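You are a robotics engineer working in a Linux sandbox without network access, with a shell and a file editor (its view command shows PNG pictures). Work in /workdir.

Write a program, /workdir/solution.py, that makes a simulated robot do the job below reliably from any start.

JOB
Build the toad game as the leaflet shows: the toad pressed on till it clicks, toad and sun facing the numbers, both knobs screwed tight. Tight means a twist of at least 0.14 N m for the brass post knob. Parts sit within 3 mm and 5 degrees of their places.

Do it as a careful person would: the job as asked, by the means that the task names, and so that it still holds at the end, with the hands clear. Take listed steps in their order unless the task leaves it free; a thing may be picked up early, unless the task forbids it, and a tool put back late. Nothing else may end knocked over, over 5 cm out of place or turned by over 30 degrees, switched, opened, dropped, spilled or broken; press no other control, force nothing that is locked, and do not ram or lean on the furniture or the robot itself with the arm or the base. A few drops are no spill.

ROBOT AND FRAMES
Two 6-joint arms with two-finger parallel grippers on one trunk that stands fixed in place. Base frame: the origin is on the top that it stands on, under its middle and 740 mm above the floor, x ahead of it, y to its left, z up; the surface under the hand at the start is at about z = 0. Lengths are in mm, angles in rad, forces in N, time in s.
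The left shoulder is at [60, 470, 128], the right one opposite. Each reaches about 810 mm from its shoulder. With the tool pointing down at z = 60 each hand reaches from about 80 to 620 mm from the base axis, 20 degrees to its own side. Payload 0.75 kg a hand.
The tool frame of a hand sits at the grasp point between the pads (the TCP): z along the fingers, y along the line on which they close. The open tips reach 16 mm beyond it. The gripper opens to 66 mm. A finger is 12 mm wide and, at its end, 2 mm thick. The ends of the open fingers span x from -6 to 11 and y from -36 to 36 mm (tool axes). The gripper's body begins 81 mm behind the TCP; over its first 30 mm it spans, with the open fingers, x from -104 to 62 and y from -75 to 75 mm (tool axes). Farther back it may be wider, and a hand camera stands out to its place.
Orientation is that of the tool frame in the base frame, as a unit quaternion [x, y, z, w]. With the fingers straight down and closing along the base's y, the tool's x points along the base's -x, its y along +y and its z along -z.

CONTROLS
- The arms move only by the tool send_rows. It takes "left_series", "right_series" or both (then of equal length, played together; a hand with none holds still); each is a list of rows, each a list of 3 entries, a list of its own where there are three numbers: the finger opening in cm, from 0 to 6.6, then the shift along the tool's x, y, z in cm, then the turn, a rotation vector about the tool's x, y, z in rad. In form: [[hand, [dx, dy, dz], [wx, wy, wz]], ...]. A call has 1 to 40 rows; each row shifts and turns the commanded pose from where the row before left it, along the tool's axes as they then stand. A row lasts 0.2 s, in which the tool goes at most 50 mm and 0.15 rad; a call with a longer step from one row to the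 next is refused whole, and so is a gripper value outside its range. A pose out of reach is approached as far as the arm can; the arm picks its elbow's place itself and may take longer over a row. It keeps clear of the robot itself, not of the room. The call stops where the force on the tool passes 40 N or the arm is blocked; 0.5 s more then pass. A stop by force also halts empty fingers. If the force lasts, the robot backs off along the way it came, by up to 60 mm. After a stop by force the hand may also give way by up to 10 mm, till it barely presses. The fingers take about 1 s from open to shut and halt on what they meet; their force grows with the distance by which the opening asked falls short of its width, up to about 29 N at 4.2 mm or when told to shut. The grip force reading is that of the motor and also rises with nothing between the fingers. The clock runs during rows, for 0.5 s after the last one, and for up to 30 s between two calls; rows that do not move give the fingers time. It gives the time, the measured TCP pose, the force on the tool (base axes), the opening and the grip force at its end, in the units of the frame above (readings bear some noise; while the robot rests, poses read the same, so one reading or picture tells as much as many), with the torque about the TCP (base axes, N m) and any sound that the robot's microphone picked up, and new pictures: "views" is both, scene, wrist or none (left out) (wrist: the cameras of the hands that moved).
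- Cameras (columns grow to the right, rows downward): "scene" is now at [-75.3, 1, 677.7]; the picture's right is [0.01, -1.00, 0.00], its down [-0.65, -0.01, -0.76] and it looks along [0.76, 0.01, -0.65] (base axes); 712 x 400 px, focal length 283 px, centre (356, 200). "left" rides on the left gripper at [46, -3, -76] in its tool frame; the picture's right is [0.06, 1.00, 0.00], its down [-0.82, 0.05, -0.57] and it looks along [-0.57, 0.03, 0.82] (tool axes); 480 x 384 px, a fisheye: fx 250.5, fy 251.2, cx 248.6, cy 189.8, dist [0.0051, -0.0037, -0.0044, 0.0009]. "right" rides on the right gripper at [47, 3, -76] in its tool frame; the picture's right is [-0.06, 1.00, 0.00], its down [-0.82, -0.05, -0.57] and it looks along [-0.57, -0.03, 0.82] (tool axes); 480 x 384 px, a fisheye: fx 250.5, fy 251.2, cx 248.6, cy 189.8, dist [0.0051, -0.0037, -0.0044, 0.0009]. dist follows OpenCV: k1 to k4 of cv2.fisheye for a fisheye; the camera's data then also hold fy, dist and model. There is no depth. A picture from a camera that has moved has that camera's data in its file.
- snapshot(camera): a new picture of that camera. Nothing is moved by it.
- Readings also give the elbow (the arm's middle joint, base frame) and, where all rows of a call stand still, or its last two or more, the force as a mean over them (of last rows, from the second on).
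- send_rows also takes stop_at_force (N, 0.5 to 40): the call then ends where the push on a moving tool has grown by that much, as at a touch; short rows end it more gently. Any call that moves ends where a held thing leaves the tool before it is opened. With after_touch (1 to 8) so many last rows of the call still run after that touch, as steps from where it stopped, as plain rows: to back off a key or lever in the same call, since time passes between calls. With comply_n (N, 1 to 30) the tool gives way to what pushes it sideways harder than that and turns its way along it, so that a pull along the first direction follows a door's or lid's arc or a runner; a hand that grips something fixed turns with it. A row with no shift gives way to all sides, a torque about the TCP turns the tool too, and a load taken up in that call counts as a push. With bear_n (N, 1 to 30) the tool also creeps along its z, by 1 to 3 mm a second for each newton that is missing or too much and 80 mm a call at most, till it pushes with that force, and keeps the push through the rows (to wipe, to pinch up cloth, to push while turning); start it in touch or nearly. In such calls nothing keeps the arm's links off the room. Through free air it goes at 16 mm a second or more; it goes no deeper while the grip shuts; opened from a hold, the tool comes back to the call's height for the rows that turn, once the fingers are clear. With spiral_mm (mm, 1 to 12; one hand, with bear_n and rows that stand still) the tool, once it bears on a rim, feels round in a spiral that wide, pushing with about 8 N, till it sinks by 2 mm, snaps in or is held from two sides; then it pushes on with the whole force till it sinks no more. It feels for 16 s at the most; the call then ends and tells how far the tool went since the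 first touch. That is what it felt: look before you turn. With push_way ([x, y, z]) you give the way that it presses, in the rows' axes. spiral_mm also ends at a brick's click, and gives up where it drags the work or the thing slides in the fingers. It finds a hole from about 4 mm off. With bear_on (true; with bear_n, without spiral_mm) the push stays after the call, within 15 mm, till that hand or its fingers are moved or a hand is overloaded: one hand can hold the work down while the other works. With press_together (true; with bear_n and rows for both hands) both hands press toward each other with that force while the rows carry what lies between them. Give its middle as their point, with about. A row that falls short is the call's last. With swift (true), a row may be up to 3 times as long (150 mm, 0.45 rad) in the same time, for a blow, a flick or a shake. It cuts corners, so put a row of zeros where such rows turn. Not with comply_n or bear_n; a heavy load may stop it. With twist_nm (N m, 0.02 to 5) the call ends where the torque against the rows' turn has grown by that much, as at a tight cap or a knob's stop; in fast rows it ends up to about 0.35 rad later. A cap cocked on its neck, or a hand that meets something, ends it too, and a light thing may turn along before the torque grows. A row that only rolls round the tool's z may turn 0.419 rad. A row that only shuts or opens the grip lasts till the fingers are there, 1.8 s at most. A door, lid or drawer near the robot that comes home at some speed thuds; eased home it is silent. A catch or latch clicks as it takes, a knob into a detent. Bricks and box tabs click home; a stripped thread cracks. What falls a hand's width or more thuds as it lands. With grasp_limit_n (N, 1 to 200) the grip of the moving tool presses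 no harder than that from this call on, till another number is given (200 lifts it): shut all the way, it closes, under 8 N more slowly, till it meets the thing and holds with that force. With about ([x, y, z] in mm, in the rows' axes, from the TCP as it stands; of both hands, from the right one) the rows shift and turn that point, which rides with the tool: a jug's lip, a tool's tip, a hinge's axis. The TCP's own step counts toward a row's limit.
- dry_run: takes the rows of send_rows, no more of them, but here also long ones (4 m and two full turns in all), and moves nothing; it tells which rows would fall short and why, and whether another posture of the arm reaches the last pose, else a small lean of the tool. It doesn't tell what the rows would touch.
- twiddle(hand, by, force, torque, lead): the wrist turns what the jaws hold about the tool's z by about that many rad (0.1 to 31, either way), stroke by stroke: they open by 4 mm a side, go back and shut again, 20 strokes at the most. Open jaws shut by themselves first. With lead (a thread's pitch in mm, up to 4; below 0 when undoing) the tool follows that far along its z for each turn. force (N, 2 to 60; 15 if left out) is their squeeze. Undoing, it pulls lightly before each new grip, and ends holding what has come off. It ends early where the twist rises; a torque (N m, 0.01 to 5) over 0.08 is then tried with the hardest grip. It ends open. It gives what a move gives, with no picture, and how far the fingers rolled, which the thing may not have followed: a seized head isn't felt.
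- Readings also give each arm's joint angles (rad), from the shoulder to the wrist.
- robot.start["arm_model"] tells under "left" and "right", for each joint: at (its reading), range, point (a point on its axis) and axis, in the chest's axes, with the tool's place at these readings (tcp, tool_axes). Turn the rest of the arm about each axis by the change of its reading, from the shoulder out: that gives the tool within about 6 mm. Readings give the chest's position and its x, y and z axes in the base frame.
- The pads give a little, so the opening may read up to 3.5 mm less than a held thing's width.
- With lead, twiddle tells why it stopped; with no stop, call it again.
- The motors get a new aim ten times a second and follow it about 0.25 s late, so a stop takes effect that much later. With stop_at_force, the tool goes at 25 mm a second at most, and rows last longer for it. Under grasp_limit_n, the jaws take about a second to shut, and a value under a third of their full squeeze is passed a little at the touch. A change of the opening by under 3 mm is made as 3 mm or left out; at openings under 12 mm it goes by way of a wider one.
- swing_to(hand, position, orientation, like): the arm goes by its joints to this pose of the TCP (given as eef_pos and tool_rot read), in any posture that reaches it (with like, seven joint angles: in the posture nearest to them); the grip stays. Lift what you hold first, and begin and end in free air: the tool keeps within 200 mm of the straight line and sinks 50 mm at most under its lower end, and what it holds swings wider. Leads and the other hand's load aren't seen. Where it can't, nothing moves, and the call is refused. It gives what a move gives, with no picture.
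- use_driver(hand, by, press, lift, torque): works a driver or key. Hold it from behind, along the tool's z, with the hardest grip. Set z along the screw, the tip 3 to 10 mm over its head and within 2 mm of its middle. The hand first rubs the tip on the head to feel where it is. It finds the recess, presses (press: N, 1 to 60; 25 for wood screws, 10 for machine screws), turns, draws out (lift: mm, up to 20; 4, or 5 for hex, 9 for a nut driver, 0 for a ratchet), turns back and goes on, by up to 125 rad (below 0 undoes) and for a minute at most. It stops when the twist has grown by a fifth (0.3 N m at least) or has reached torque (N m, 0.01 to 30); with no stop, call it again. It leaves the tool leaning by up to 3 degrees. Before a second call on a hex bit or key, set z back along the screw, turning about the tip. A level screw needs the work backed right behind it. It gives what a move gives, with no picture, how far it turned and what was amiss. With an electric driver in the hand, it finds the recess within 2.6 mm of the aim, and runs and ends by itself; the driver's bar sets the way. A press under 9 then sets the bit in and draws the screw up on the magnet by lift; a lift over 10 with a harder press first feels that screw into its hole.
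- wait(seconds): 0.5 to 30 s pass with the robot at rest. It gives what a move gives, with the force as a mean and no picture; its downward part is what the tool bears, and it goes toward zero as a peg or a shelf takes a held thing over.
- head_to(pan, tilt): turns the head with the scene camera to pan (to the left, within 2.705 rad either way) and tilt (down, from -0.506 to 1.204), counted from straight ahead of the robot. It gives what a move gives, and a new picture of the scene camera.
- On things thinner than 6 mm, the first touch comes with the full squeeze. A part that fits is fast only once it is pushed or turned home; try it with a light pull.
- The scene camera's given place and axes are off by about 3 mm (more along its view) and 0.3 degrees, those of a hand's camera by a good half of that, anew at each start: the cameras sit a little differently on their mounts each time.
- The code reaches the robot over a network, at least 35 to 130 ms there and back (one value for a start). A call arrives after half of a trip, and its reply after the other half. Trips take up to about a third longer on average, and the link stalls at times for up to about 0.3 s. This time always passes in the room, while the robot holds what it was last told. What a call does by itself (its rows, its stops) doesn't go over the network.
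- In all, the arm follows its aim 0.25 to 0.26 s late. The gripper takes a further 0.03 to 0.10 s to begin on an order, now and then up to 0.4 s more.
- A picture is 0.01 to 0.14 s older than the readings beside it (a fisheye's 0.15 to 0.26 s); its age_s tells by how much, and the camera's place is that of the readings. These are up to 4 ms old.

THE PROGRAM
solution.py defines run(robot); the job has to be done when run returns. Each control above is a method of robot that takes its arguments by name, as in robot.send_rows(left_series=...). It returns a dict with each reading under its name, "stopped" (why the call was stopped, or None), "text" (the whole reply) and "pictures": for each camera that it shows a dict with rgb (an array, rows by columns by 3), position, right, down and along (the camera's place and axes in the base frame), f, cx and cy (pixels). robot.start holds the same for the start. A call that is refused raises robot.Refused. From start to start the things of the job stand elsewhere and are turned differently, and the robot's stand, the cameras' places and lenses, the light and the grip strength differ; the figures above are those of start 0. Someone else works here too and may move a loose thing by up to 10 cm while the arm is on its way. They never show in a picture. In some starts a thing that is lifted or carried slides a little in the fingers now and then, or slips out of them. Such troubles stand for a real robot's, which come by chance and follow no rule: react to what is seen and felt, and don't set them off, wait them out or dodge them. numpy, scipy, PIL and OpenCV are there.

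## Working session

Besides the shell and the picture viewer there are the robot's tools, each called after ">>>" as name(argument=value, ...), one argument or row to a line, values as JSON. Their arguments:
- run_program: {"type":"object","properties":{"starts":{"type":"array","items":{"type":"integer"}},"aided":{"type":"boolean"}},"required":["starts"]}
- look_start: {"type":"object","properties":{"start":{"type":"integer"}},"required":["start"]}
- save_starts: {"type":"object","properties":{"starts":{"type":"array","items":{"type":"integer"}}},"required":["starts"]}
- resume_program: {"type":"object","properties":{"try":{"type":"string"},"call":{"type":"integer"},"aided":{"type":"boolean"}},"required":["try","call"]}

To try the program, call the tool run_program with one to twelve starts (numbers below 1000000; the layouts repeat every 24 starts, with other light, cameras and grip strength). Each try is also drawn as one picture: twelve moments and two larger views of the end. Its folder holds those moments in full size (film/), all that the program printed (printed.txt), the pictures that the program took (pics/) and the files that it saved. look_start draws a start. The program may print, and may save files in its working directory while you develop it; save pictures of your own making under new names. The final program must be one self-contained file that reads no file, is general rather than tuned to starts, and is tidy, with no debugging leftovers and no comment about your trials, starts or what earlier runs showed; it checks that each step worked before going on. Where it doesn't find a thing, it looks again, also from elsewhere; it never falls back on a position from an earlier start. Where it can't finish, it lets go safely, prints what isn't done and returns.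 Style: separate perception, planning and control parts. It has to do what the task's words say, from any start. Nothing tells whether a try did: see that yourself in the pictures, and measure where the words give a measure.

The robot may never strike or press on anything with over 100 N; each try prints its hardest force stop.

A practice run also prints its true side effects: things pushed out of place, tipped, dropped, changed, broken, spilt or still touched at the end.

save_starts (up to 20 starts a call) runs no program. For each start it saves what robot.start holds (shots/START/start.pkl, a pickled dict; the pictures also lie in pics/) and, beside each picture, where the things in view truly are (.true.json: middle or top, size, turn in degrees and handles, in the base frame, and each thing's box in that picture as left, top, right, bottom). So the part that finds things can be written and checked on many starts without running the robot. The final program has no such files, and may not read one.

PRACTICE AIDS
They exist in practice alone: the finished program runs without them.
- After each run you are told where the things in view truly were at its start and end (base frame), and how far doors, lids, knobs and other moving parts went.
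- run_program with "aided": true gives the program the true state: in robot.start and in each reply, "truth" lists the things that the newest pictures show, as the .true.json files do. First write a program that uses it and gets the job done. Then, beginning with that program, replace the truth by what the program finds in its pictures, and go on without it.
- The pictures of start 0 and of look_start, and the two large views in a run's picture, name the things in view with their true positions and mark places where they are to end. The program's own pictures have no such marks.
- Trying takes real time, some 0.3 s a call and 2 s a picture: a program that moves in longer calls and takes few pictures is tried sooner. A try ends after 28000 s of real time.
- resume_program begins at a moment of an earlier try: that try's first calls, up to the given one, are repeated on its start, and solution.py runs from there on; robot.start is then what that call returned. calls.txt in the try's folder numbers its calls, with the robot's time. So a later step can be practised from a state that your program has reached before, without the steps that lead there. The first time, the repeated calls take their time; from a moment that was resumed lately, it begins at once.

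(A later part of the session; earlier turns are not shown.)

```bash
cd /workdir; ls; ls src tools runs view | head -100; wc -l src/* tools/*
```

```text
pics
runs
shots
solution.py
src
start0
tools
view
runs:
002_start1
004_start0
005_start22
006_start22
007_start22
008_start22
008_start46
008_start70

src:
a_geometry.py
c_vision.py

tools:
__pycache__
crop.py
dev.py
kin.py
m1.py
m2.py
m3.py
m4.py
m5.py
m6.py
m7.py
m8.py
mont.py
mv.py
tab.py

view:
a.png
b.png
cabp.json
cabposes.pkl
deckp.json
deckposes.pkl
m0.png
m1.png
masks22.pkl
    237 src/a_geometry.py
    204 src/c_vision.py
      0 tools/__pycache__
     17 tools/crop.py
     48 tools/dev.py
     33 tools/kin.py
     10 tools/m1.py
     29 tools/m2.py
     14 tools/m3.py
     27 tools/m4.py
     13 tools/m5.py
      9 tools/m6.py
     24 tools/m7.py
     15 tools/m8.py
     16 tools/mont.py
    102 tools/mv.py
     13 tools/tab.py
    811 totalwc: tools/__pycache__: Is a directory
```

```bash
cd /workdir; cat src/a_geometry.py src/c_vision.py
```

```text
import itertools
import math

import cv2
import numpy as np
from scipy import ndimage
from scipy.spatial import ConvexHull
from scipy.spatial.transform import Rotation

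# =============================================================================
# GEOMETRY: poses are 4 x 4 matrices, lengths are mm, angles rad
# =============================================================================
DEG = math.pi / 180
EX, EY, EZ = np.eye(3)


def unit(v):
    v = np.asarray(v, float)
    return v / np.maximum(np.linalg.norm(v, axis=-1, keepdims=True), 1e-12)


def norm(v):
    return float(np.linalg.norm(v))


def wrap(angle, period=2 * math.pi):
    return (angle + period / 2) % period - period / 2


def pose(rotation=None, position=None):
    T = np.eye(4)
    if rotation is not None:
        T[:3, :3] = rotation
    if position is not None:
        T[:3, 3] = position
    return T


def shift(x=0.0, y=0.0, z=0.0):
    return pose(position=(x, y, z))


def rotation(vector):
    return cv2.Rodrigues(np.asarray(vector, float).reshape(3, 1))[0]


def rotvec(R):
    return Rotation.from_matrix(R[:3, :3]).as_rotvec()


def turn(axis, angle):
    return pose(rotation(np.asarray(axis, float) * angle))


def flat(x, y, yaw, z=0.0):
    """An upright pose."""
    return shift(x, y, z) @ turn(EZ, yaw)


def inv(T):
    return pose(T[:3, :3].T, -T[:3, :3].T @ T[:3, 3])


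def apply(T, points):
    return np.asarray(points, float) @ T[:3, :3].T + T[:3, 3]


def moved(T, vector):
    """T shifted along the axes of the frame that it is given in."""
    return pose(T[:3, :3], T[:3, 3] + vector)


def yaw_of(T):
    return math.atan2(T[1, 0] - T[0, 1], T[0, 0] + T[1, 1])


def tilt_of(T):
    return math.acos(np.clip(T[2, 2], -1, 1))


def step_pose(step):
    """The pose of a small step: three shifts, then a rotation vector."""
    return pose(rotation(step[3:]), step[:3])


def step_between(A, B):
    """The step, in the axes of A, that leads from A to B."""
    D = inv(A) @ B
    return np.r_[D[:3, 3], rotvec(D)]


def blend(A, B, share):
    return A @ step_pose(step_between(A, B) * share)


def gap_between(A, B):
    step = step_between(A, B)
    return norm(step[:3]), norm(step[3:])


class Solid:
    """A convex body, given by its corners."""

    def __init__(self, corners, colour, edges=True):
        self.corners = np.asarray(corners, float)
        self.colour, self.has_edges = colour, edges
        self.hull = ConvexHull(self.corners)
        _, first = np.unique(self.hull.equations.round(4) + 0.0, axis=0, return_index=True)
        self.planes = self.hull.equations[first]
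        self.centre = (self.corners.min(0) + self.corners.max(0)) / 2
        self.radius = np.linalg.norm(self.corners - self.centre, axis=1).max()

    def depth(self, points):
        """Below zero inside; outside, a lower bound of the distance."""
        return (points @ self.planes[:, :3].T + self.planes[:, 3]).max(-1)

    def creases(self):
        """Each edge as its two ends and the normals of its two faces."""
        hull = self.hull
        for i, others in enumerate(hull.neighbors):
            for k, j in enumerate(others):
                a, b = hull.equations[i, :3], hull.equations[j, :3]
                if i < j and a @ b < 0.9999:
                    p, q = self.corners[np.delete(hull.simplices[i], k)]
                    yield p, q, a, b

    def skin(self, spacing):
        """Points spread evenly over the faces, with their normals."""
        a, b, c = self.corners[self.hull.simplices].transpose(1, 0, 2)
        area = np.cumsum(np.linalg.norm(np.cross(b - a, c - a), axis=1) / 2)
        k = np.arange(int(area[-1] / spacing ** 2) + 1)
        face = np.searchsorted(area, (k + 0.5) / len(k) * area[-1])
        u, v = np.sqrt((0.5 + k * 0.7548777) % 1)[:, None], ((0.5 + k * 0.5698403) % 1)[:, None]
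        return (1 - u) * a[face] + u * (1 - v) * b[face] + u * v * c[face], self.hull.equations[face, :3]

    def crossing(self, eye, rays):
        """Where the rays eye + t * ray enter and leave."""
        slope = rays @ self.planes[:, :3].T
        height = self.planes[:, :3] @ eye + self.planes[:, 3]
        t = -height / np.where(np.abs(slope) < 1e-9, 1e-9, slope)
        entering = slope <= -1e-9
        return np.where(entering, t, -np.inf).max(1), np.where(entering, np.inf, t).min(1)


def box(xs, ys, zs, colour, **options):
    return Solid(list(itertools.product(xs, ys, zs)), colour, **options)


def prism(outline, ys, colour, **options):
    """A convex outline in x and z, drawn out along y."""
    return Solid([(x, y, z) for x, z in outline for y in ys], colour, **options)


def ring(radius, sides):
    angles = np.arange(sides) * 2 * math.pi / sides
    return radius * np.c_[np.cos(angles), np.sin(angles)]


def lathe(profile, colour, place=None, sides=20, **options):
    """A convex body of revolution about z; the profile lists radius and height."""
    corners = [(x, y, z) for radius, z in profile for x, y in ring(radius, sides)]
    return Solid(corners if place is None else apply(place, corners), colour, **options)


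def ellipsoid(radii, colour, place):
    profile = [(math.cos(a), math.sin(a)) for a in np.linspace(-1.35, 1.35, 8)]
    return lathe(profile, colour, place @ pose(np.diag(radii)), sides=16)


class Shape:
    """A thing made of convex solids, with the points that vision and planning work on.

    Edge points have a direction and two face normals; a soft edge shows only as an outline.
    Holes are round and go through along z: x, y, radius, bottom, top.
    """

    def __init__(self, solids, spacing=2.0, holes=(), symmetries=()):
        self.solids, self.holes, self.spacing = solids, holes, spacing
        self.symmetries = [np.eye(4), *symmetries]
        self.corners = np.vstack([solid.corners for solid in solids])
        self.low, self.high = self.corners.min(0), self.corners.max(0)
        self.centre = (self.low + self.high) / 2
        self.radius = np.linalg.norm(self.corners - self.centre, axis=1).max()
        self._sample_edges()
        self._sample_skin()

    def depth(self, points):
        depth = np.min([solid.depth(points) for solid in self.solids], axis=0)
        for x, y, radius, _, _ in self.holes:
            depth = np.maximum(depth, radius - np.hypot(points[:, 0] - x, points[:, 1] - y))
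        return depth

    def _sample_edges(self):
        rows = [np.zeros((0, 13))]
        for solid in self.solids:
            for p, q, a, b in solid.creases() if solid.has_edges else ():
                count = max(1, round(norm(q - p) / self.spacing))
                along = (np.arange(count)[:, None] + 0.5) / count
                rest = np.r_[unit(q - p), a, b, norm(q - p) / count]
                rows.append(np.c_[p + along * (q - p), np.tile(rest, (count, 1))])
        rows = np.vstack(rows)
        point, a, b = rows[:, :3], rows[:, 6:9], rows[:, 9:12]
        across = unit(a - b)
        beside_a, beside_b = (self.depth(point + 0.1 * n + 0.2 * side * across) < 0 for n, side in ((a, 1), (b, -1)))
        beyond = self.depth(point + 0.15 * unit(a + b)) < 0
        free = ~beside_a & ~beside_b & ~beyond
        inner = beyond & (beside_a != beside_b)
        rows[inner & beside_a, 6:9] = rows[inner & beside_a, 9:12]
        rows[inner & beside_b, 9:12] = rows[inner & beside_b, 6:9]
        soft = np.sum(a * b, axis=1) > math.cos(35 * DEG)
        rows = np.c_[rows, soft & free][free | inner]
        for x, y, radius, _, top in self.holes:
            out = np.c_[ring(1, round(6.3 * radius / self.spacing)), np.zeros(round(6.3 * radius / self.spacing))]
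            rest = np.tile([self.spacing, 0], (len(out), 1))
            rows = np.vstack([rows, np.c_[out * radius + (x, y, top), np.cross(EZ, out), np.tile(EZ, (len(out), 1)), -out, rest]])
        self.point, self.direction, self.normal_a, self.normal_b = (rows[:, k:k + 3] for k in (0, 3, 6, 9))
        self.length, self.soft = rows[:, 12], rows[:, 13] > 0

    def _sample_skin(self):
        parts = [(*solid.skin(2 * self.spacing), solid.colour) for solid in self.solids]
        points, normals = np.vstack([p[0] for p in parts]), np.vstack([p[1] for p in parts])
        colours = np.concatenate([[p[2]] * len(p[0]) for p in parts])
        outer = (self.depth(points + 0.2 * normals) > 0) & (self.depth(points - 0.2 * normals) < 0)
        self.skin, self.skin_normal, self.skin_colour = points[outer], normals[outer], colours[outer]

    def hit(self, eye, rays):
        """The least t at which each ray eye + t * ray meets the shape; inf where it misses."""
        nearest = np.full(len(rays), np.inf)
        squares = np.sum(rays * rays, axis=1)
        for solid in self.solids:
            offset = solid.centre - eye
            near = np.flatnonzero(offset @ offset - (rays @ offset) ** 2 / squares < solid.radius ** 2)
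            if len(near):
                enter, leave = solid.crossing(eye, rays[near])
                met = (enter < leave) & (leave > 0)
                nearest[near[met]] = np.minimum(nearest[near[met]], enter[met])
        return nearest
# =============================================================================
# PERCEPTION: pictures, and models fitted to their edges and colours
# =============================================================================
class Picture:
    """One picture with its lens; points are given in the camera's frame (right, down, along)."""

    def __init__(self, data):
        self.rgb = np.asarray(data["rgb"])
        self.height, self.width = self.rgb.shape[:2]
        self.focal = np.array([data["f"], data.get("fy", data["f"])], float)
        self.middle = np.array([data["cx"], data["cy"]], float) - 0.5
        self.lens = np.asarray(data["dist"], float) if data.get("model") == "fisheye" else None
        axes = Rotation.from_matrix(np.c_[data["right"], data["down"], data["along"]]).as_matrix()
        self.reported = pose(axes, data["position"])
        tone = np.sqrt(self.rgb.astype(np.float32) / 255 + 0.02)
        self.tone = cv2.GaussianBlur(tone, (0, 0), 0.6)

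    def _bend(self, angle):
        k, square = self.lens, angle * angle
        return angle * (1 + square * (k[0] + square * (k[1] + square * (k[2] + square * k[3]))))

    def project(self, points):
        if self.lens is None:
            return points[..., :2] / np.maximum(points[..., 2:], 1.0) * self.focal + self.middle
        side = np.maximum(np.hypot(points[..., 0], points[..., 1]), 1e-9)
        bent = self._bend(np.minimum(np.arctan2(side, points[..., 2]), 1.7))
        return points[..., :2] * (bent / side)[..., None] * self.focal + self.middle

    def rays(self, pixels):
        plane = (np.asarray(pixels, float) - self.middle) / self.focal
        if self.lens is None:
            return unit(np.concatenate([plane, np.ones_like(plane[..., :1])], axis=-1))
        bent = np.maximum(np.linalg.norm(plane, axis=-1, keepdims=True), 1e-9)
        angle = bent.copy()
        for _ in range(4):
            angle += bent - self._bend(angle)
        return np.concatenate([plane / bent * np.sin(angle), np.cos(angle)], axis=-1)

    def slopes(self, points):
        """How the pixels change with the points: n x 2 x 3."""
        here = self.project(points)
        return np.stack([(self.project(points + 0.01 * axis) - here) / 0.01 for axis in np.eye(3)], axis=-1)

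    def contains(self, pixels, margin=3):
        inside = np.all((pixels >= margin) & (pixels <= np.array([self.width, self.height]) - 1 - margin), axis=-1)
        if self.lens is None:
            return inside
        return inside & (np.linalg.norm(pixels - self.middle, axis=-1) < 262 - margin)


def lookup(image, pixels):
    """The image at the pixels (... x 2), interpolated."""
    grid = pixels.reshape(-1, 2).astype(np.float32)
    count = len(grid)
    grid = np.resize(grid, (count // 512 + 1, 512, 2)) if count else np.zeros((1, 512, 2), np.float32)
    values = cv2.remap(image, grid, None, cv2.INTER_LINEAR, borderMode=cv2.BORDER_REPLICATE)
    return values.reshape(-1, *image.shape[2:])[:count].reshape(pixels.shape[:-1] + image.shape[2:])


class Link:
    """A pose that a fit may change, tied to its first value with the given spreads in its own axes."""

    def __init__(self, T, spread_mm=None, spread_deg=None):
        self.T, self.prior = T.copy(), T.copy()
        self.fixed = spread_mm is None
        if not self.fixed:
            spread = np.r_[np.broadcast_to(spread_mm, 3), np.broadcast_to(spread_deg, 3) * DEG]
            self.stiffness = np.diag(1 / spread ** 2)
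            self.covariance = np.diag(spread ** 2)


def chain_pose(chain):
    T = np.eye(4)
    for link in chain:
        T = T @ link.T
    return T


class Item:
    """A shape at the end of a chain of links; with weight 0 it only hides other things."""

    def __init__(self, shape, chain, weight=1.0):
        self.shape, self.chain, self.weight = shape, list(chain), weight

    @property
    def T(self):
        return chain_pose(self.chain)


class View:
    """A picture, the chain of links to its camera, and the items that it shows."""

    def __init__(self, picture, chain, items=(), blind=None):
        self.picture, self.chain, self.items, self.blind = picture, list(chain), list(items), blind

    @property
    def T(self):
        return chain_pose(self.chain)

    def pixels(self, points):
        return self.picture.project(apply(inv(self.T), points))

    def in_sight(self, item, points):
        """Which of the item's points (in its own frame) the picture shows."""
        T, camera = item.T, self.T
        world = apply(T, points)
        local = apply(inv(camera), world)
        pixels = self.picture.project(local)
        shown = self.picture.contains(pixels) & (local[:, 2] > 5)
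        if self.blind is not None:
            shown &= lookup(self.blind, pixels) == 0
        for other in self.items:
            index, back = np.flatnonzero(shown), inv(other.T)
            eye = apply(back, camera[:3, 3])
            shown[index] = other.shape.hit(eye, apply(back, world[index]) - eye) > 1 - 0.6 / norm(camera[:3, 3] - T[:3, 3])
        return shown

    def edges(self, item):
        """The item's visible edge points: their index and the number of pixels that each stands for."""
        shape = item.shape
        to_camera = inv(self.T) @ item.T
        sight = unit(inv(to_camera)[:3, 3] - shape.point)
        a, b = np.sum(sight * shape.normal_a, axis=1), np.sum(sight * shape.normal_b, axis=1)
        index = np.flatnonzero(np.where(shape.soft, a * b < 0, (a > 0) | (b > 0)))
        index = index[self.in_sight(item, shape.point[index] + 0.1 * (shape.normal_a[index] + shape.normal_b[index]))]
        ends = [self.picture.project(apply(to_camera, shape.point[index] + k * shape.direction[index])) for k in (0, 1)]
        return index, np.linalg.norm(ends[1] - ends[0], axis=1) * shape.length[index]


class EdgeMatch:
    """The edges of a picture that lie near the edge points of one item."""
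    CANDIDATES = 4

    def __init__(self, view, item, reach):
        self.view, self.item = view, item
        self.index, self.span = view.edges(item)
        self.points = item.shape.point[self.index]
        to_camera = inv(view.T) @ item.T
        self.origin = view.picture.project(apply(to_camera, self.points))
        tangent = unit(view.picture.project(apply(to_camera, self.points + item.shape.direction[self.index])) - self.origin)
        self.normal = np.c_[-tangent[:, 1], tangent[:, 0]]
        offsets = np.arange(-reach - 1.5, reach + 1.6, 0.5)
        line = self.origin[:, None] + offsets[:, None] * self.normal[:, None]
        profile = sum(lookup(view.picture.tone, line + k * tangent[:, None]) for k in (-1.5, 0, 1.5)) / 3
        slope = np.sqrt(np.mean((profile[:, 2:] - profile[:, :-2]) ** 2, axis=2))
        before, here, after = slope[:, :-2], slope[:, 1:-1], slope[:, 2:]
        strength = np.where((here > before) & (here >= after), here, 0)
        place = offsets[2:-2] + 0.25 * (before - after) / np.minimum(before - 2 * here + after, -1e-9)
        best = np.argsort(-strength, axis=1)[:, :self.CANDIDATES]
        strength = np.take_along_axis(strength, best, 1)
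        self.offset = np.where(strength > 0, np.take_along_axis(place, best, 1), 0)
        self.trust = strength ** 2 / (strength ** 2 + 0.012 ** 2) * np.sqrt(np.minimum(strength / 0.05, 1))

    def residuals(self, spread):
        """For each point: the way to the edge in pixels, how much it counts, and the point in the camera's frame."""
        local = apply(inv(self.view.T) @ self.item.T, self.points)
        misses = self.offset - np.sum((self.view.picture.project(local) - self.origin) * self.normal, axis=1)[:, None]
        shares = self.trust * np.exp(-0.5 * (misses / spread) ** 2)
        total = shares.sum(1)
        return (shares * misses).sum(1) / (total + 1e-9), total / (total + 0.15), local

    def support(self):
        """The share of the item's visible edges that the picture bears out."""
        return float(self.residuals(0.8)[1] @ self.span / max(self.span.sum(), 1e-9)) / 0.87


def link_slopes(chain, sign, world, pull, columns, jacobian):
    """Adds how the residuals change with each free link of a chain."""
    T = np.eye(4)
    for link in chain:
        T = T @ link.T
        if not link.fixed:
            rows = np.c_[pull @ T[:3, :3], np.cross(world - T[:3, 3], pull) @ T[:3, :3]]
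            jacobian[:, columns[link]:columns[link] + 6] += sign * rows


def fit(views, spreads=(3.0, 1.8, 1.0, 0.7)):
    """Moves all free links so that the items' edges meet those in the pictures; returns the matches."""
    chains = [view.chain for view in views] + [item.chain for view in views for item in view.items]
    links = list(dict.fromkeys(link for chain in chains for link in chain if not link.fixed))
    columns = {link: 6 * k for k, link in enumerate(links)}
    for spread in spreads:
        matches = [EdgeMatch(view, item, math.ceil(2.5 * spread)) for view in views for item in view.items if item.weight]
        for _ in range(4):
            hessian, push = np.zeros((6 * len(links),) * 2), np.zeros(6 * len(links))
            for link, k in columns.items():
                hessian[k:k + 6, k:k + 6] = link.stiffness
                push[k:k + 6] = link.stiffness @ step_between(link.T, link.prior)
            for match in matches:
                miss, share, local = match.residuals(spread)
                camera = match.view.T
                pull = np.einsum("ni,nij->nj", match.normal, match.view.picture.slopes(local)) @ camera[:3, :3].T
                jacobian = np.zeros((len(miss), len(push)))
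                link_slopes(match.item.chain, 1, apply(camera, local), pull, columns, jacobian)
                link_slopes(match.view.chain, -1, apply(camera, local), pull, columns, jacobian)
                weighted = jacobian.T * (match.item.weight * share * match.span / (10 * spread ** 2))
                hessian += weighted @ jacobian
                push += weighted @ miss
            covariance = np.linalg.inv(hessian)
            step = covariance @ push
            for link, k in columns.items():
                link.T = link.T @ step_pose(step[k:k + 6])
                link.covariance = covariance[k:k + 6, k:k + 6]
    return matches
```

```bash
cd /workdir; cat tools/mv.py tools/kin.py tools/dev.py tools/m2.py
```

```text
import sys,pickle,json,glob
exec(open('/workdir/src/a_geometry.py').read()); exec(open('/workdir/src/c_vision.py').read())
np.set_printoptions(suppress=True,precision=2,linewidth=200)
def tool_of(st,h): return pose(Rotation.from_quat(st[h+'_tool_rot']).as_matrix(),st[h+'_eef_pos'])
def draw(view,s=2,rot=True,gamma=0.75,roi=None,items=None,col=(0,255,255)):
    im=(255*(view.picture.rgb[:,:,::-1]/255.)**gamma).astype(np.uint8)
    im=cv2.resize(im,None,fx=s,fy=s,interpolation=cv2.INTER_CUBIC)
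    for it in items or view.items:
        if not it.weight and items is None: continue
        idx,_=view.edges(it)
        for u in view.pixels(apply(it.T,it.shape.point[idx])):
            x,y=np.round((u+0.5)*s-0.5).astype(int)
            if 0<=x<im.shape[1]-1 and 0<=y<im.shape[0]-1: im[y:y+1+(s>3),x:x+1+(s>3)]=col
    if roi is not None:
        x,y,w,h=[int(v) for v in roi]; o=np.zeros((h*s,w*s,3),np.uint8); x=max(x,0);y=max(y,0); c=im[y*s:(y+h)*s,x*s:(x+w)*s]; o[:c.shape[0],:c.shape[1]]=c; im=o
    return im[::-1,::-1].copy() if rot else im
def montage(ims,cols,f='/workdir/view/a.png',labels=None):
    h=max(i.shape[0] for i in ims); w=max(i.shape[1] for i in ims); rows=(len(ims)+cols-1)//cols
    M=np.zeros((rows*h,cols*w,3),np.uint8)
    for k,i in enumerate(ims):
        M[k//cols*h:k//cols*h+i.shape[0],k%cols*w:k%cols*w+i.shape[1]]=i
        if labels: cv2.putText(M,str(labels[k]),(k%cols*w+4,k//cols*h+14),cv2.FONT_HERSHEY_SIMPLEX,0.5,(0,255,0),1)
    cv2.imwrite(f,M)
def pnp(pic,T0,obj,px):
    from scipy.optimize import least_squares
    f=lambda s:(pic.project(apply(inv(T0@step_pose(s)),obj))-px).ravel()
    r=least_squares(f,np.zeros(6),x_scale=[1,1,1,.01,.01,.01]); return T0@step_pose(r.x),r.fun
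def onplane(pic,T,px,axis,val):
    r=pic.rays(px)@T[:3,:3].T; t=(val-T[axis,3])/r[...,axis]; return T[:3,3]+t[...,None]*r
def edge_maps(pic):
    g=cv2.GaussianBlur(pic.tone,(0,0),0.7)
    gx,gy=cv2.Sobel(g,cv2.CV_32F,1,0,scale=1/8),cv2.Sobel(g,cv2.CV_32F,0,1,scale=1/8)
    xx,xy,yy=(gx*gx).mean(2),(gx*gy).mean(2),(gy*gy).mean(2)
    m2=xx+yy; ang=0.5*np.arctan2(2*xy,xx-yy); st=m2/(m2+0.012**2)
    out=[]
    for k in range(8):
        r=(st*np.cos(ang-k*np.pi/8)**8).astype(np.float32)
        out.append(cv2.GaussianBlur(r,(0,0),1.2)-cv2.GaussianBlur(r,(0,0),6))
    return np.array(out)
def rot_search(view,link,rng=7,top=5):
    pic=view.picture; M=edge_maps(pic); P=[];D=[];W=[]
    for it in view.items:
        if not it.weight: continue
        idx,span=view.edges(it); Tc=inv(view.T)@it.T
        P.append(apply(Tc,it.shape.point[idx])); D.append(it.shape.direction[idx]@Tc[:3,:3].T); W.append(span)
    P,D,W=np.vstack(P),np.vstack(D),np.concatenate(W)
    k=np.random.default_rng(0).choice(len(P),300,p=W/W.sum()); P,D=P[k],D[k]
    t=pic.project(P+D)-pic.project(P); b=np.round((np.arctan2(t[:,1],t[:,0])+np.pi/2)/(np.pi/8)).astype(int)%8
    a=np.arange(-rng,rng+.1,0.5)*DEG; c=np.arange(-rng,rng+.1,1.5)*DEG
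    G=np.array(list(itertools.product(a,a,c))); Rs=Rotation.from_rotvec(G).as_matrix()
    u=pic.project(np.einsum('nj,kji->kni',P,Rs)).round().astype(int)
    sc=M[b,np.clip(u[...,1],0,pic.height-1),np.clip(u[...,0],0,pic.width-1)].mean(1).reshape(len(a),len(a),len(c))
    pk=np.flatnonzero(sc==ndimage.maximum_filter(sc,3)); pk=pk[np.argsort(-sc.ravel()[pk])[:top]]
    T0=link.T.copy(); cam=view.T; best=None
    for k in pk:
        link.T=cam@pose(Rs[k])@inv(cam)@T0
        ms=fit([view],(4,3,2,1.2,0.8)); s=np.mean([m.support() for m in ms])
        if best is None or s>best[0]: best=(s,link.T.copy())
    link.T=best[1]; return best[0]
def finger_mask(pic):
    rgb=cv2.GaussianBlur(pic.rgb,(0,0),1.2).astype(float); mx=rgb.max(2); mn=rgb.min(2)
    m=((mx<95)&((mx-mn)<0.22*mx+3)).astype(np.uint8)
    m=cv2.morphologyEx(m,cv2.MORPH_OPEN,np.ones((5,5),np.uint8))
    n,lab=cv2.connectedComponents(m); keep=np.isin(lab,[lab[340,60],lab[340,430],lab[250,100],lab[250,390]])&(lab>0)
    return keep.astype(np.uint8)
def common_mask(pics):
    m=np.mean([finger_mask(p) for p in pics],0)>0.6
    return cv2.dilate(m.astype(np.uint8),np.ones((7,7),np.uint8))
def bundle(V,build,P,free,spreads,extra=(),verbose=True):
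    """joint fit of links and of shape parameters; build(P)->Shape replaces the shape of items whose .tag is set"""
    chains=[v.chain for v in V]+[i.chain for v in V for i in v.items]
    links=list(dict.fromkeys(l for c in chains for l in c if not l.fixed)); col={l:6*k for k,l in enumerate(links)}; n=6*len(links); N=n+len(free)
    from scipy.spatial import cKDTree
    for sp in spreads:
        sh=build(P); Dp=[]
        for k in free:
            Q=dict(P); Q[k]+=0.01; s2=build(Q); d,j=cKDTree(s2.point).query(sh.point)
            dd=(s2.point[j]-sh.point)/0.01; dd[d>0.05]=0; Dp.append(dd)
        Dp=np.array(Dp)
        H=np.zeros((N,N)); g=np.zeros(N); H[n:,n:]=np.eye(len(free))/9
        for l,k in col.items(): H[k:k+6,k:k+6]=l.stiffness; g[k:k+6]=l.stiffness@step_between(l.T,l.prior)
        ee=[]
        for v in V:
            for it in v.items:
                if getattr(it,'tag',0): it.shape=sh
        for v in V:
            for it in v.items:
                if not it.weight: continue
                m=EdgeMatch(v,it,math.ceil(2.5*sp)); miss,share,local=m.residuals(sp); cam=v.T
                if not len(miss): continue
                pull=np.einsum('ni,nij->nj',m.normal,v.picture.slopes(local))@cam[:3,:3].T
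                J=np.zeros((len(miss),N)); link_slopes(it.chain,1,apply(cam,local),pull,col,J); link_slopes(v.chain,-1,apply(cam,local),pull,col,J)
                if getattr(it,'tag',0): J[:,n:]=np.einsum('knj,nj->nk',Dp[:,m.index],pull@it.T[:3,:3])
                W=J.T*(share*m.span*it.weight/(10*sp**2)); H+=W@J; g+=W@miss; ee.append((np.sqrt((share*miss**2).sum()/share.sum()),m.support()))
        C=np.linalg.inv(H); st=C@g
        for l,k in col.items(): l.T=l.T@step_pose(st[k:k+6])
        for k,d in zip(free,st[n:]): P[k]+=float(d)
    sh=build(P)
    for v in V:
        for it in v.items:
            if getattr(it,'tag',0): it.shape=sh
    if verbose: print('rms,support',np.mean(ee,0),' '.join('%s=%.2f(%.2f)'%(k,P[k],s) for k,s in zip(free,np.sqrt(np.diag(C)[n:]))))
import numpy as np
from scipy.spatial.transform import Rotation as Rot
def rz(a): c,s=np.cos(a),np.sin(a); return np.array([[c,-s,0],[s,c,0],[0,0,1.]])
def ry(a): c,s=np.cos(a),np.sin(a); return np.array([[c,0,s],[0,1,0],[-s,0,c]])
def rx(a): c,s=np.cos(a),np.sin(a); return np.array([[1,0,0],[0,c,-s],[0,s,c]])
SH={'left':np.array([60,470,128.]),'right':np.array([60,-470,128.])}
SG={'left':-1,'right':1}
LO=np.array([-3.054,-1.815,0.035,-3.054,-1.833,-3.054]);HI=np.array([3.054,1.222,3.107,3.054,2.199,3.054])
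L1=np.hypot(300,60);A1=np.arctan2(60,300);L2=300.;L3=199.7
def fk(h,q):
    s=SG[h]; R0=rz(s*q[0]); R1=R0@ry(q[1]); e=SH[h]+R1@[60,0,300]
    R2=R1@ry(q[2]); w=e+R2[:,2]*L2
    R=R2@rz(s*q[3])@ry(q[4])@rz(s*q[5])
    return w+R[:,2]*L3,R
def ik(h,p,R,margin=0.03):
    s=SG[h]; w=p-R[:,2]*L3-SH[h]; d=np.linalg.norm(w)
    c=(d*d-L1*L1-L2*L2)/(2*L1*L2)
    if abs(c)>1: return None
    b=np.arccos(c); hd=np.arctan2(w[1],w[0])
    a=np.arctan2(np.hypot(w[0],w[1]),w[2])-np.arctan2(L2*np.sin(b),L1+L2*np.cos(b))
    M=(rz(hd)@ry(a+b)).T@R
    q4=np.arccos(np.clip(M[2,2],-1,1)); q3=np.arctan2(M[1,2],M[0,2]); q5=np.arctan2(M[2,1],-M[2,0])
    q=np.array([s*hd,a-A1,b+A1,s*q3,q4,s*q5])
    if (q<LO+margin).any() or (q>HI-margin).any(): return None
    return q
RTC={'left':np.c_[[0.057,0.998,0],[-0.82,0.047,-0.571],[-0.57,0.033,0.821]],'right':np.c_[[-0.057,0.998,0],[-0.82,-0.047,-0.571],[-0.57,-0.033,0.821]]}
def look_pose(h,cam,target,roll,pitch=0.0):
    a=np.array(target,float)-cam; a/=np.linalg.norm(a)
    d=np.array([0,0,1.]) if abs(a[2])<0.99 else np.array([1.,0,0])
    d=d-a*(d@a); d/=np.linalg.norm(d)
    Rc=np.c_[np.cross(d,a),d,a]@rz(roll)@rx(pitch)
    R=Rot.from_matrix(Rc@RTC[h].T).as_matrix()
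    return np.array(cam)-R@[46,0,-76],R
import sys,pickle,time
from kin import *
np.set_printoptions(suppress=True,precision=2,linewidth=200)
def pose(r,h): return np.array(r[h+'_eef_pos']),Rot.from_quat(r[h+'_tool_rot']).as_matrix()
def rv(R): return Rot.from_matrix(R).as_rotvec()
def mat(v): return Rot.from_rotvec(v).as_matrix()
class Dev:
    def __init__(s,robot):
        s.r=robot; s.last=robot.start; s.log=[]; s.grip={'left':6.6,'right':6.6}
        s.cmd={h:pose(robot.start,h) for h in SH}
    def note(s,r):
        if 't' in r: s.last=r
        return r
    def swing(s,h,p,R):
        q=ik(h,np.array(p,float),R)
        if q is None: print('no ik',h,np.round(p)); return None
        try: r=s.r.swing_to(hand=h,position=list(map(float,p)),orientation=Rot.from_matrix(R).as_quat().tolist(),like=np.insert(q,2,0).tolist())
        except s.r.Refused as e: print('refused',e); return None
        s.cmd[h]=(np.array(p,float),R)
        return s.note(r)
    def snap(s,c,tag=''):
        r=s.r.snapshot(camera=c); pic=r['pictures'][c]
        s.log.append(dict(cam=c,tag=tag,pic=pic,truth=r.get('truth'),state={k:v for k,v in s.last.items() if k not in('pictures','text','truth')}))
        return pic
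    def rows(s,h,rows,**k):
        return s.note(s.r.send_rows(**{h+'_series':rows},**k))
    def save(s): pickle.dump(s.log,open('log.pkl','wb'))
    def view(s,h,cam,tg,tag='',zmin=130,pitch=-0.15,rolls=(0,20,-20,45,-45,70,-70,90,-90,120,-120,150,-150,180),tz=-0.2):
        for roll in np.radians(rolls):
            p,R=look_pose(h,np.array(cam,float),tg,roll,pitch)
            q=ik(h,p,R,0.08)
            if q is not None and p[2]>zmin and R[2,2]<tz:
                if s.swing(h,p,R): return s.snap(h,tag)
                return None
        print('none',h,cam)
    def goto(s,h,p,R,step=20.,astep=0.1,grip=None,**k):
        p0,R0=s.cmd[h]; p=np.array(p,float)
        if grip is not None: s.grip[h]=grip
        w=rv(R0.T@R); n=int(max(1,np.ceil(np.linalg.norm(p-p0)/step),np.ceil(np.linalg.norm(w)/astep)))
        rows=[[s.grip[h],((R0@mat(w*i/n)).T@(p-p0)/n/10).tolist(),(w/n).tolist()] for i in range(n)]
        for i in range(0,n,40): r=s.rows(h,rows[i:i+40],**k)
        s.cmd[h]=(p,R)
        return r
    def hand(s,h,g,n=1,**k):
        s.grip[h]=g
        return s.rows(h,[[g,[0,0,0],[0,0,0]]]*n,**k)
    def show(s,tag,h):
        r=s.last; p,R=pose(r,h); print(tag,h,p,'err',p-s.cmd[h][0],np.degrees(rv(R@s.cmd[h][1].T)),'F',r[h+'_force'],'w',r[h+'_grip_width'],r[h+'_grip_force'],r['t'],r['stopped'])
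exec(open('/workdir/tools/mv.py').read())
import time
L=pickle.load(open('runs/005_start22/log.pkl','rb'))[1:]
P=dict(X=134,Y=110,xi=110,yi=86,xl=102,yl=78,yf=86,yfr=88,zf=8,zw=66,zl=58,zb=107,zp=96,zlow=28,zrail=54,gx0=118.6,gx1=125.4,gy0=94.6,gy1=101.4,gxd=118,gyd=94,gydf=94,r0=26,r1=29.5,r2=37.5,r3=41,ryb=68,ryf=70,zrb=40,zrf=28)
P.update(yf=78,sx=125.5,sy=102,sr=3,zs=117)
def cab(p):
    globals().update(p); S=[box((-xl,xl),(-yf,yl),(0,zf),'wood'),box((-X,X),(yi,Y),(0,zw),'wood'),box((-xi,xi),(yl,yi),(0,zl),'wood'),
       box((-xi,xi),(-Y,-yf),(0,zlow),'wood'),box((-xi,xi),(-Y,-yfr),(zrail,zw),'wood')]
    for s in (1,-1):
        b=lambda x,y,z:S.append(box((s*x[0],s*x[1]),y,z,'wood'))
        b((xi,X),(-Y,yi),(0,zw)); b((xl,xi),(-yfr,yl),(0,zl))
        b((xi,gx0),(yi,gy0),(zw,zb)); b((gx1,X),(yi,gyd),(zw,zb)); b((gxd,X),(gyd,Y),(zw,zb)); b((xi,gxd),(gy1,Y),(zw,zb))
        b((xi,gx0),(-gydf,-yi),(zw,zp)); b((gx1,X),(-gydf,-yi),(zw,zp)); b((xi,X),(-Y,-gydf),(zw,zp))
        for r in ((r0,r1),(r2,r3)): b(r,(ryb,yl),(zf,zrb)); b(r,(-yf,-ryf),(zf,zrf))
        S.append(lathe([(sr,zb),(sr,zs-1),(sr-1,zs)],'brass',shift(s*sx,sy,0)))
    return Shape(S,2.0)
try: P.update(json.load(open('view/cabp.json')))
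except Exception: pass
sh=cab(P); C=Link(flat(449,-47,100*DEG))
pics=[Picture(l['pic']) for l in L]
masks={h:common_mask([p for p,l in zip(pics,L) if l['cam']==h]) for h in ('left','right')}
pickle.dump(masks,open('view/masks22.pkl','wb'))
V=[View(p,[Link(p.reported,20,5)],[Item(sh,[C])],masks[l['cam']]) for p,l in zip(pics,L)]
if __name__=='__main__':
  for i,v in enumerate(V):
    t=time.time(); s=rot_search(v,v.chain[0]); d=v.T@inv(v.picture.reported)
    print(i,round(s,2),v.T[:3,3]-v.picture.reported[:3,3],rotvec(d)/DEG,round(time.time()-t,1))
  pickle.dump([v.T for v in V],open('view/cabposes.pkl','wb'))
  montage([draw(V[i]) for i in (3,8,15,19)],2)
```

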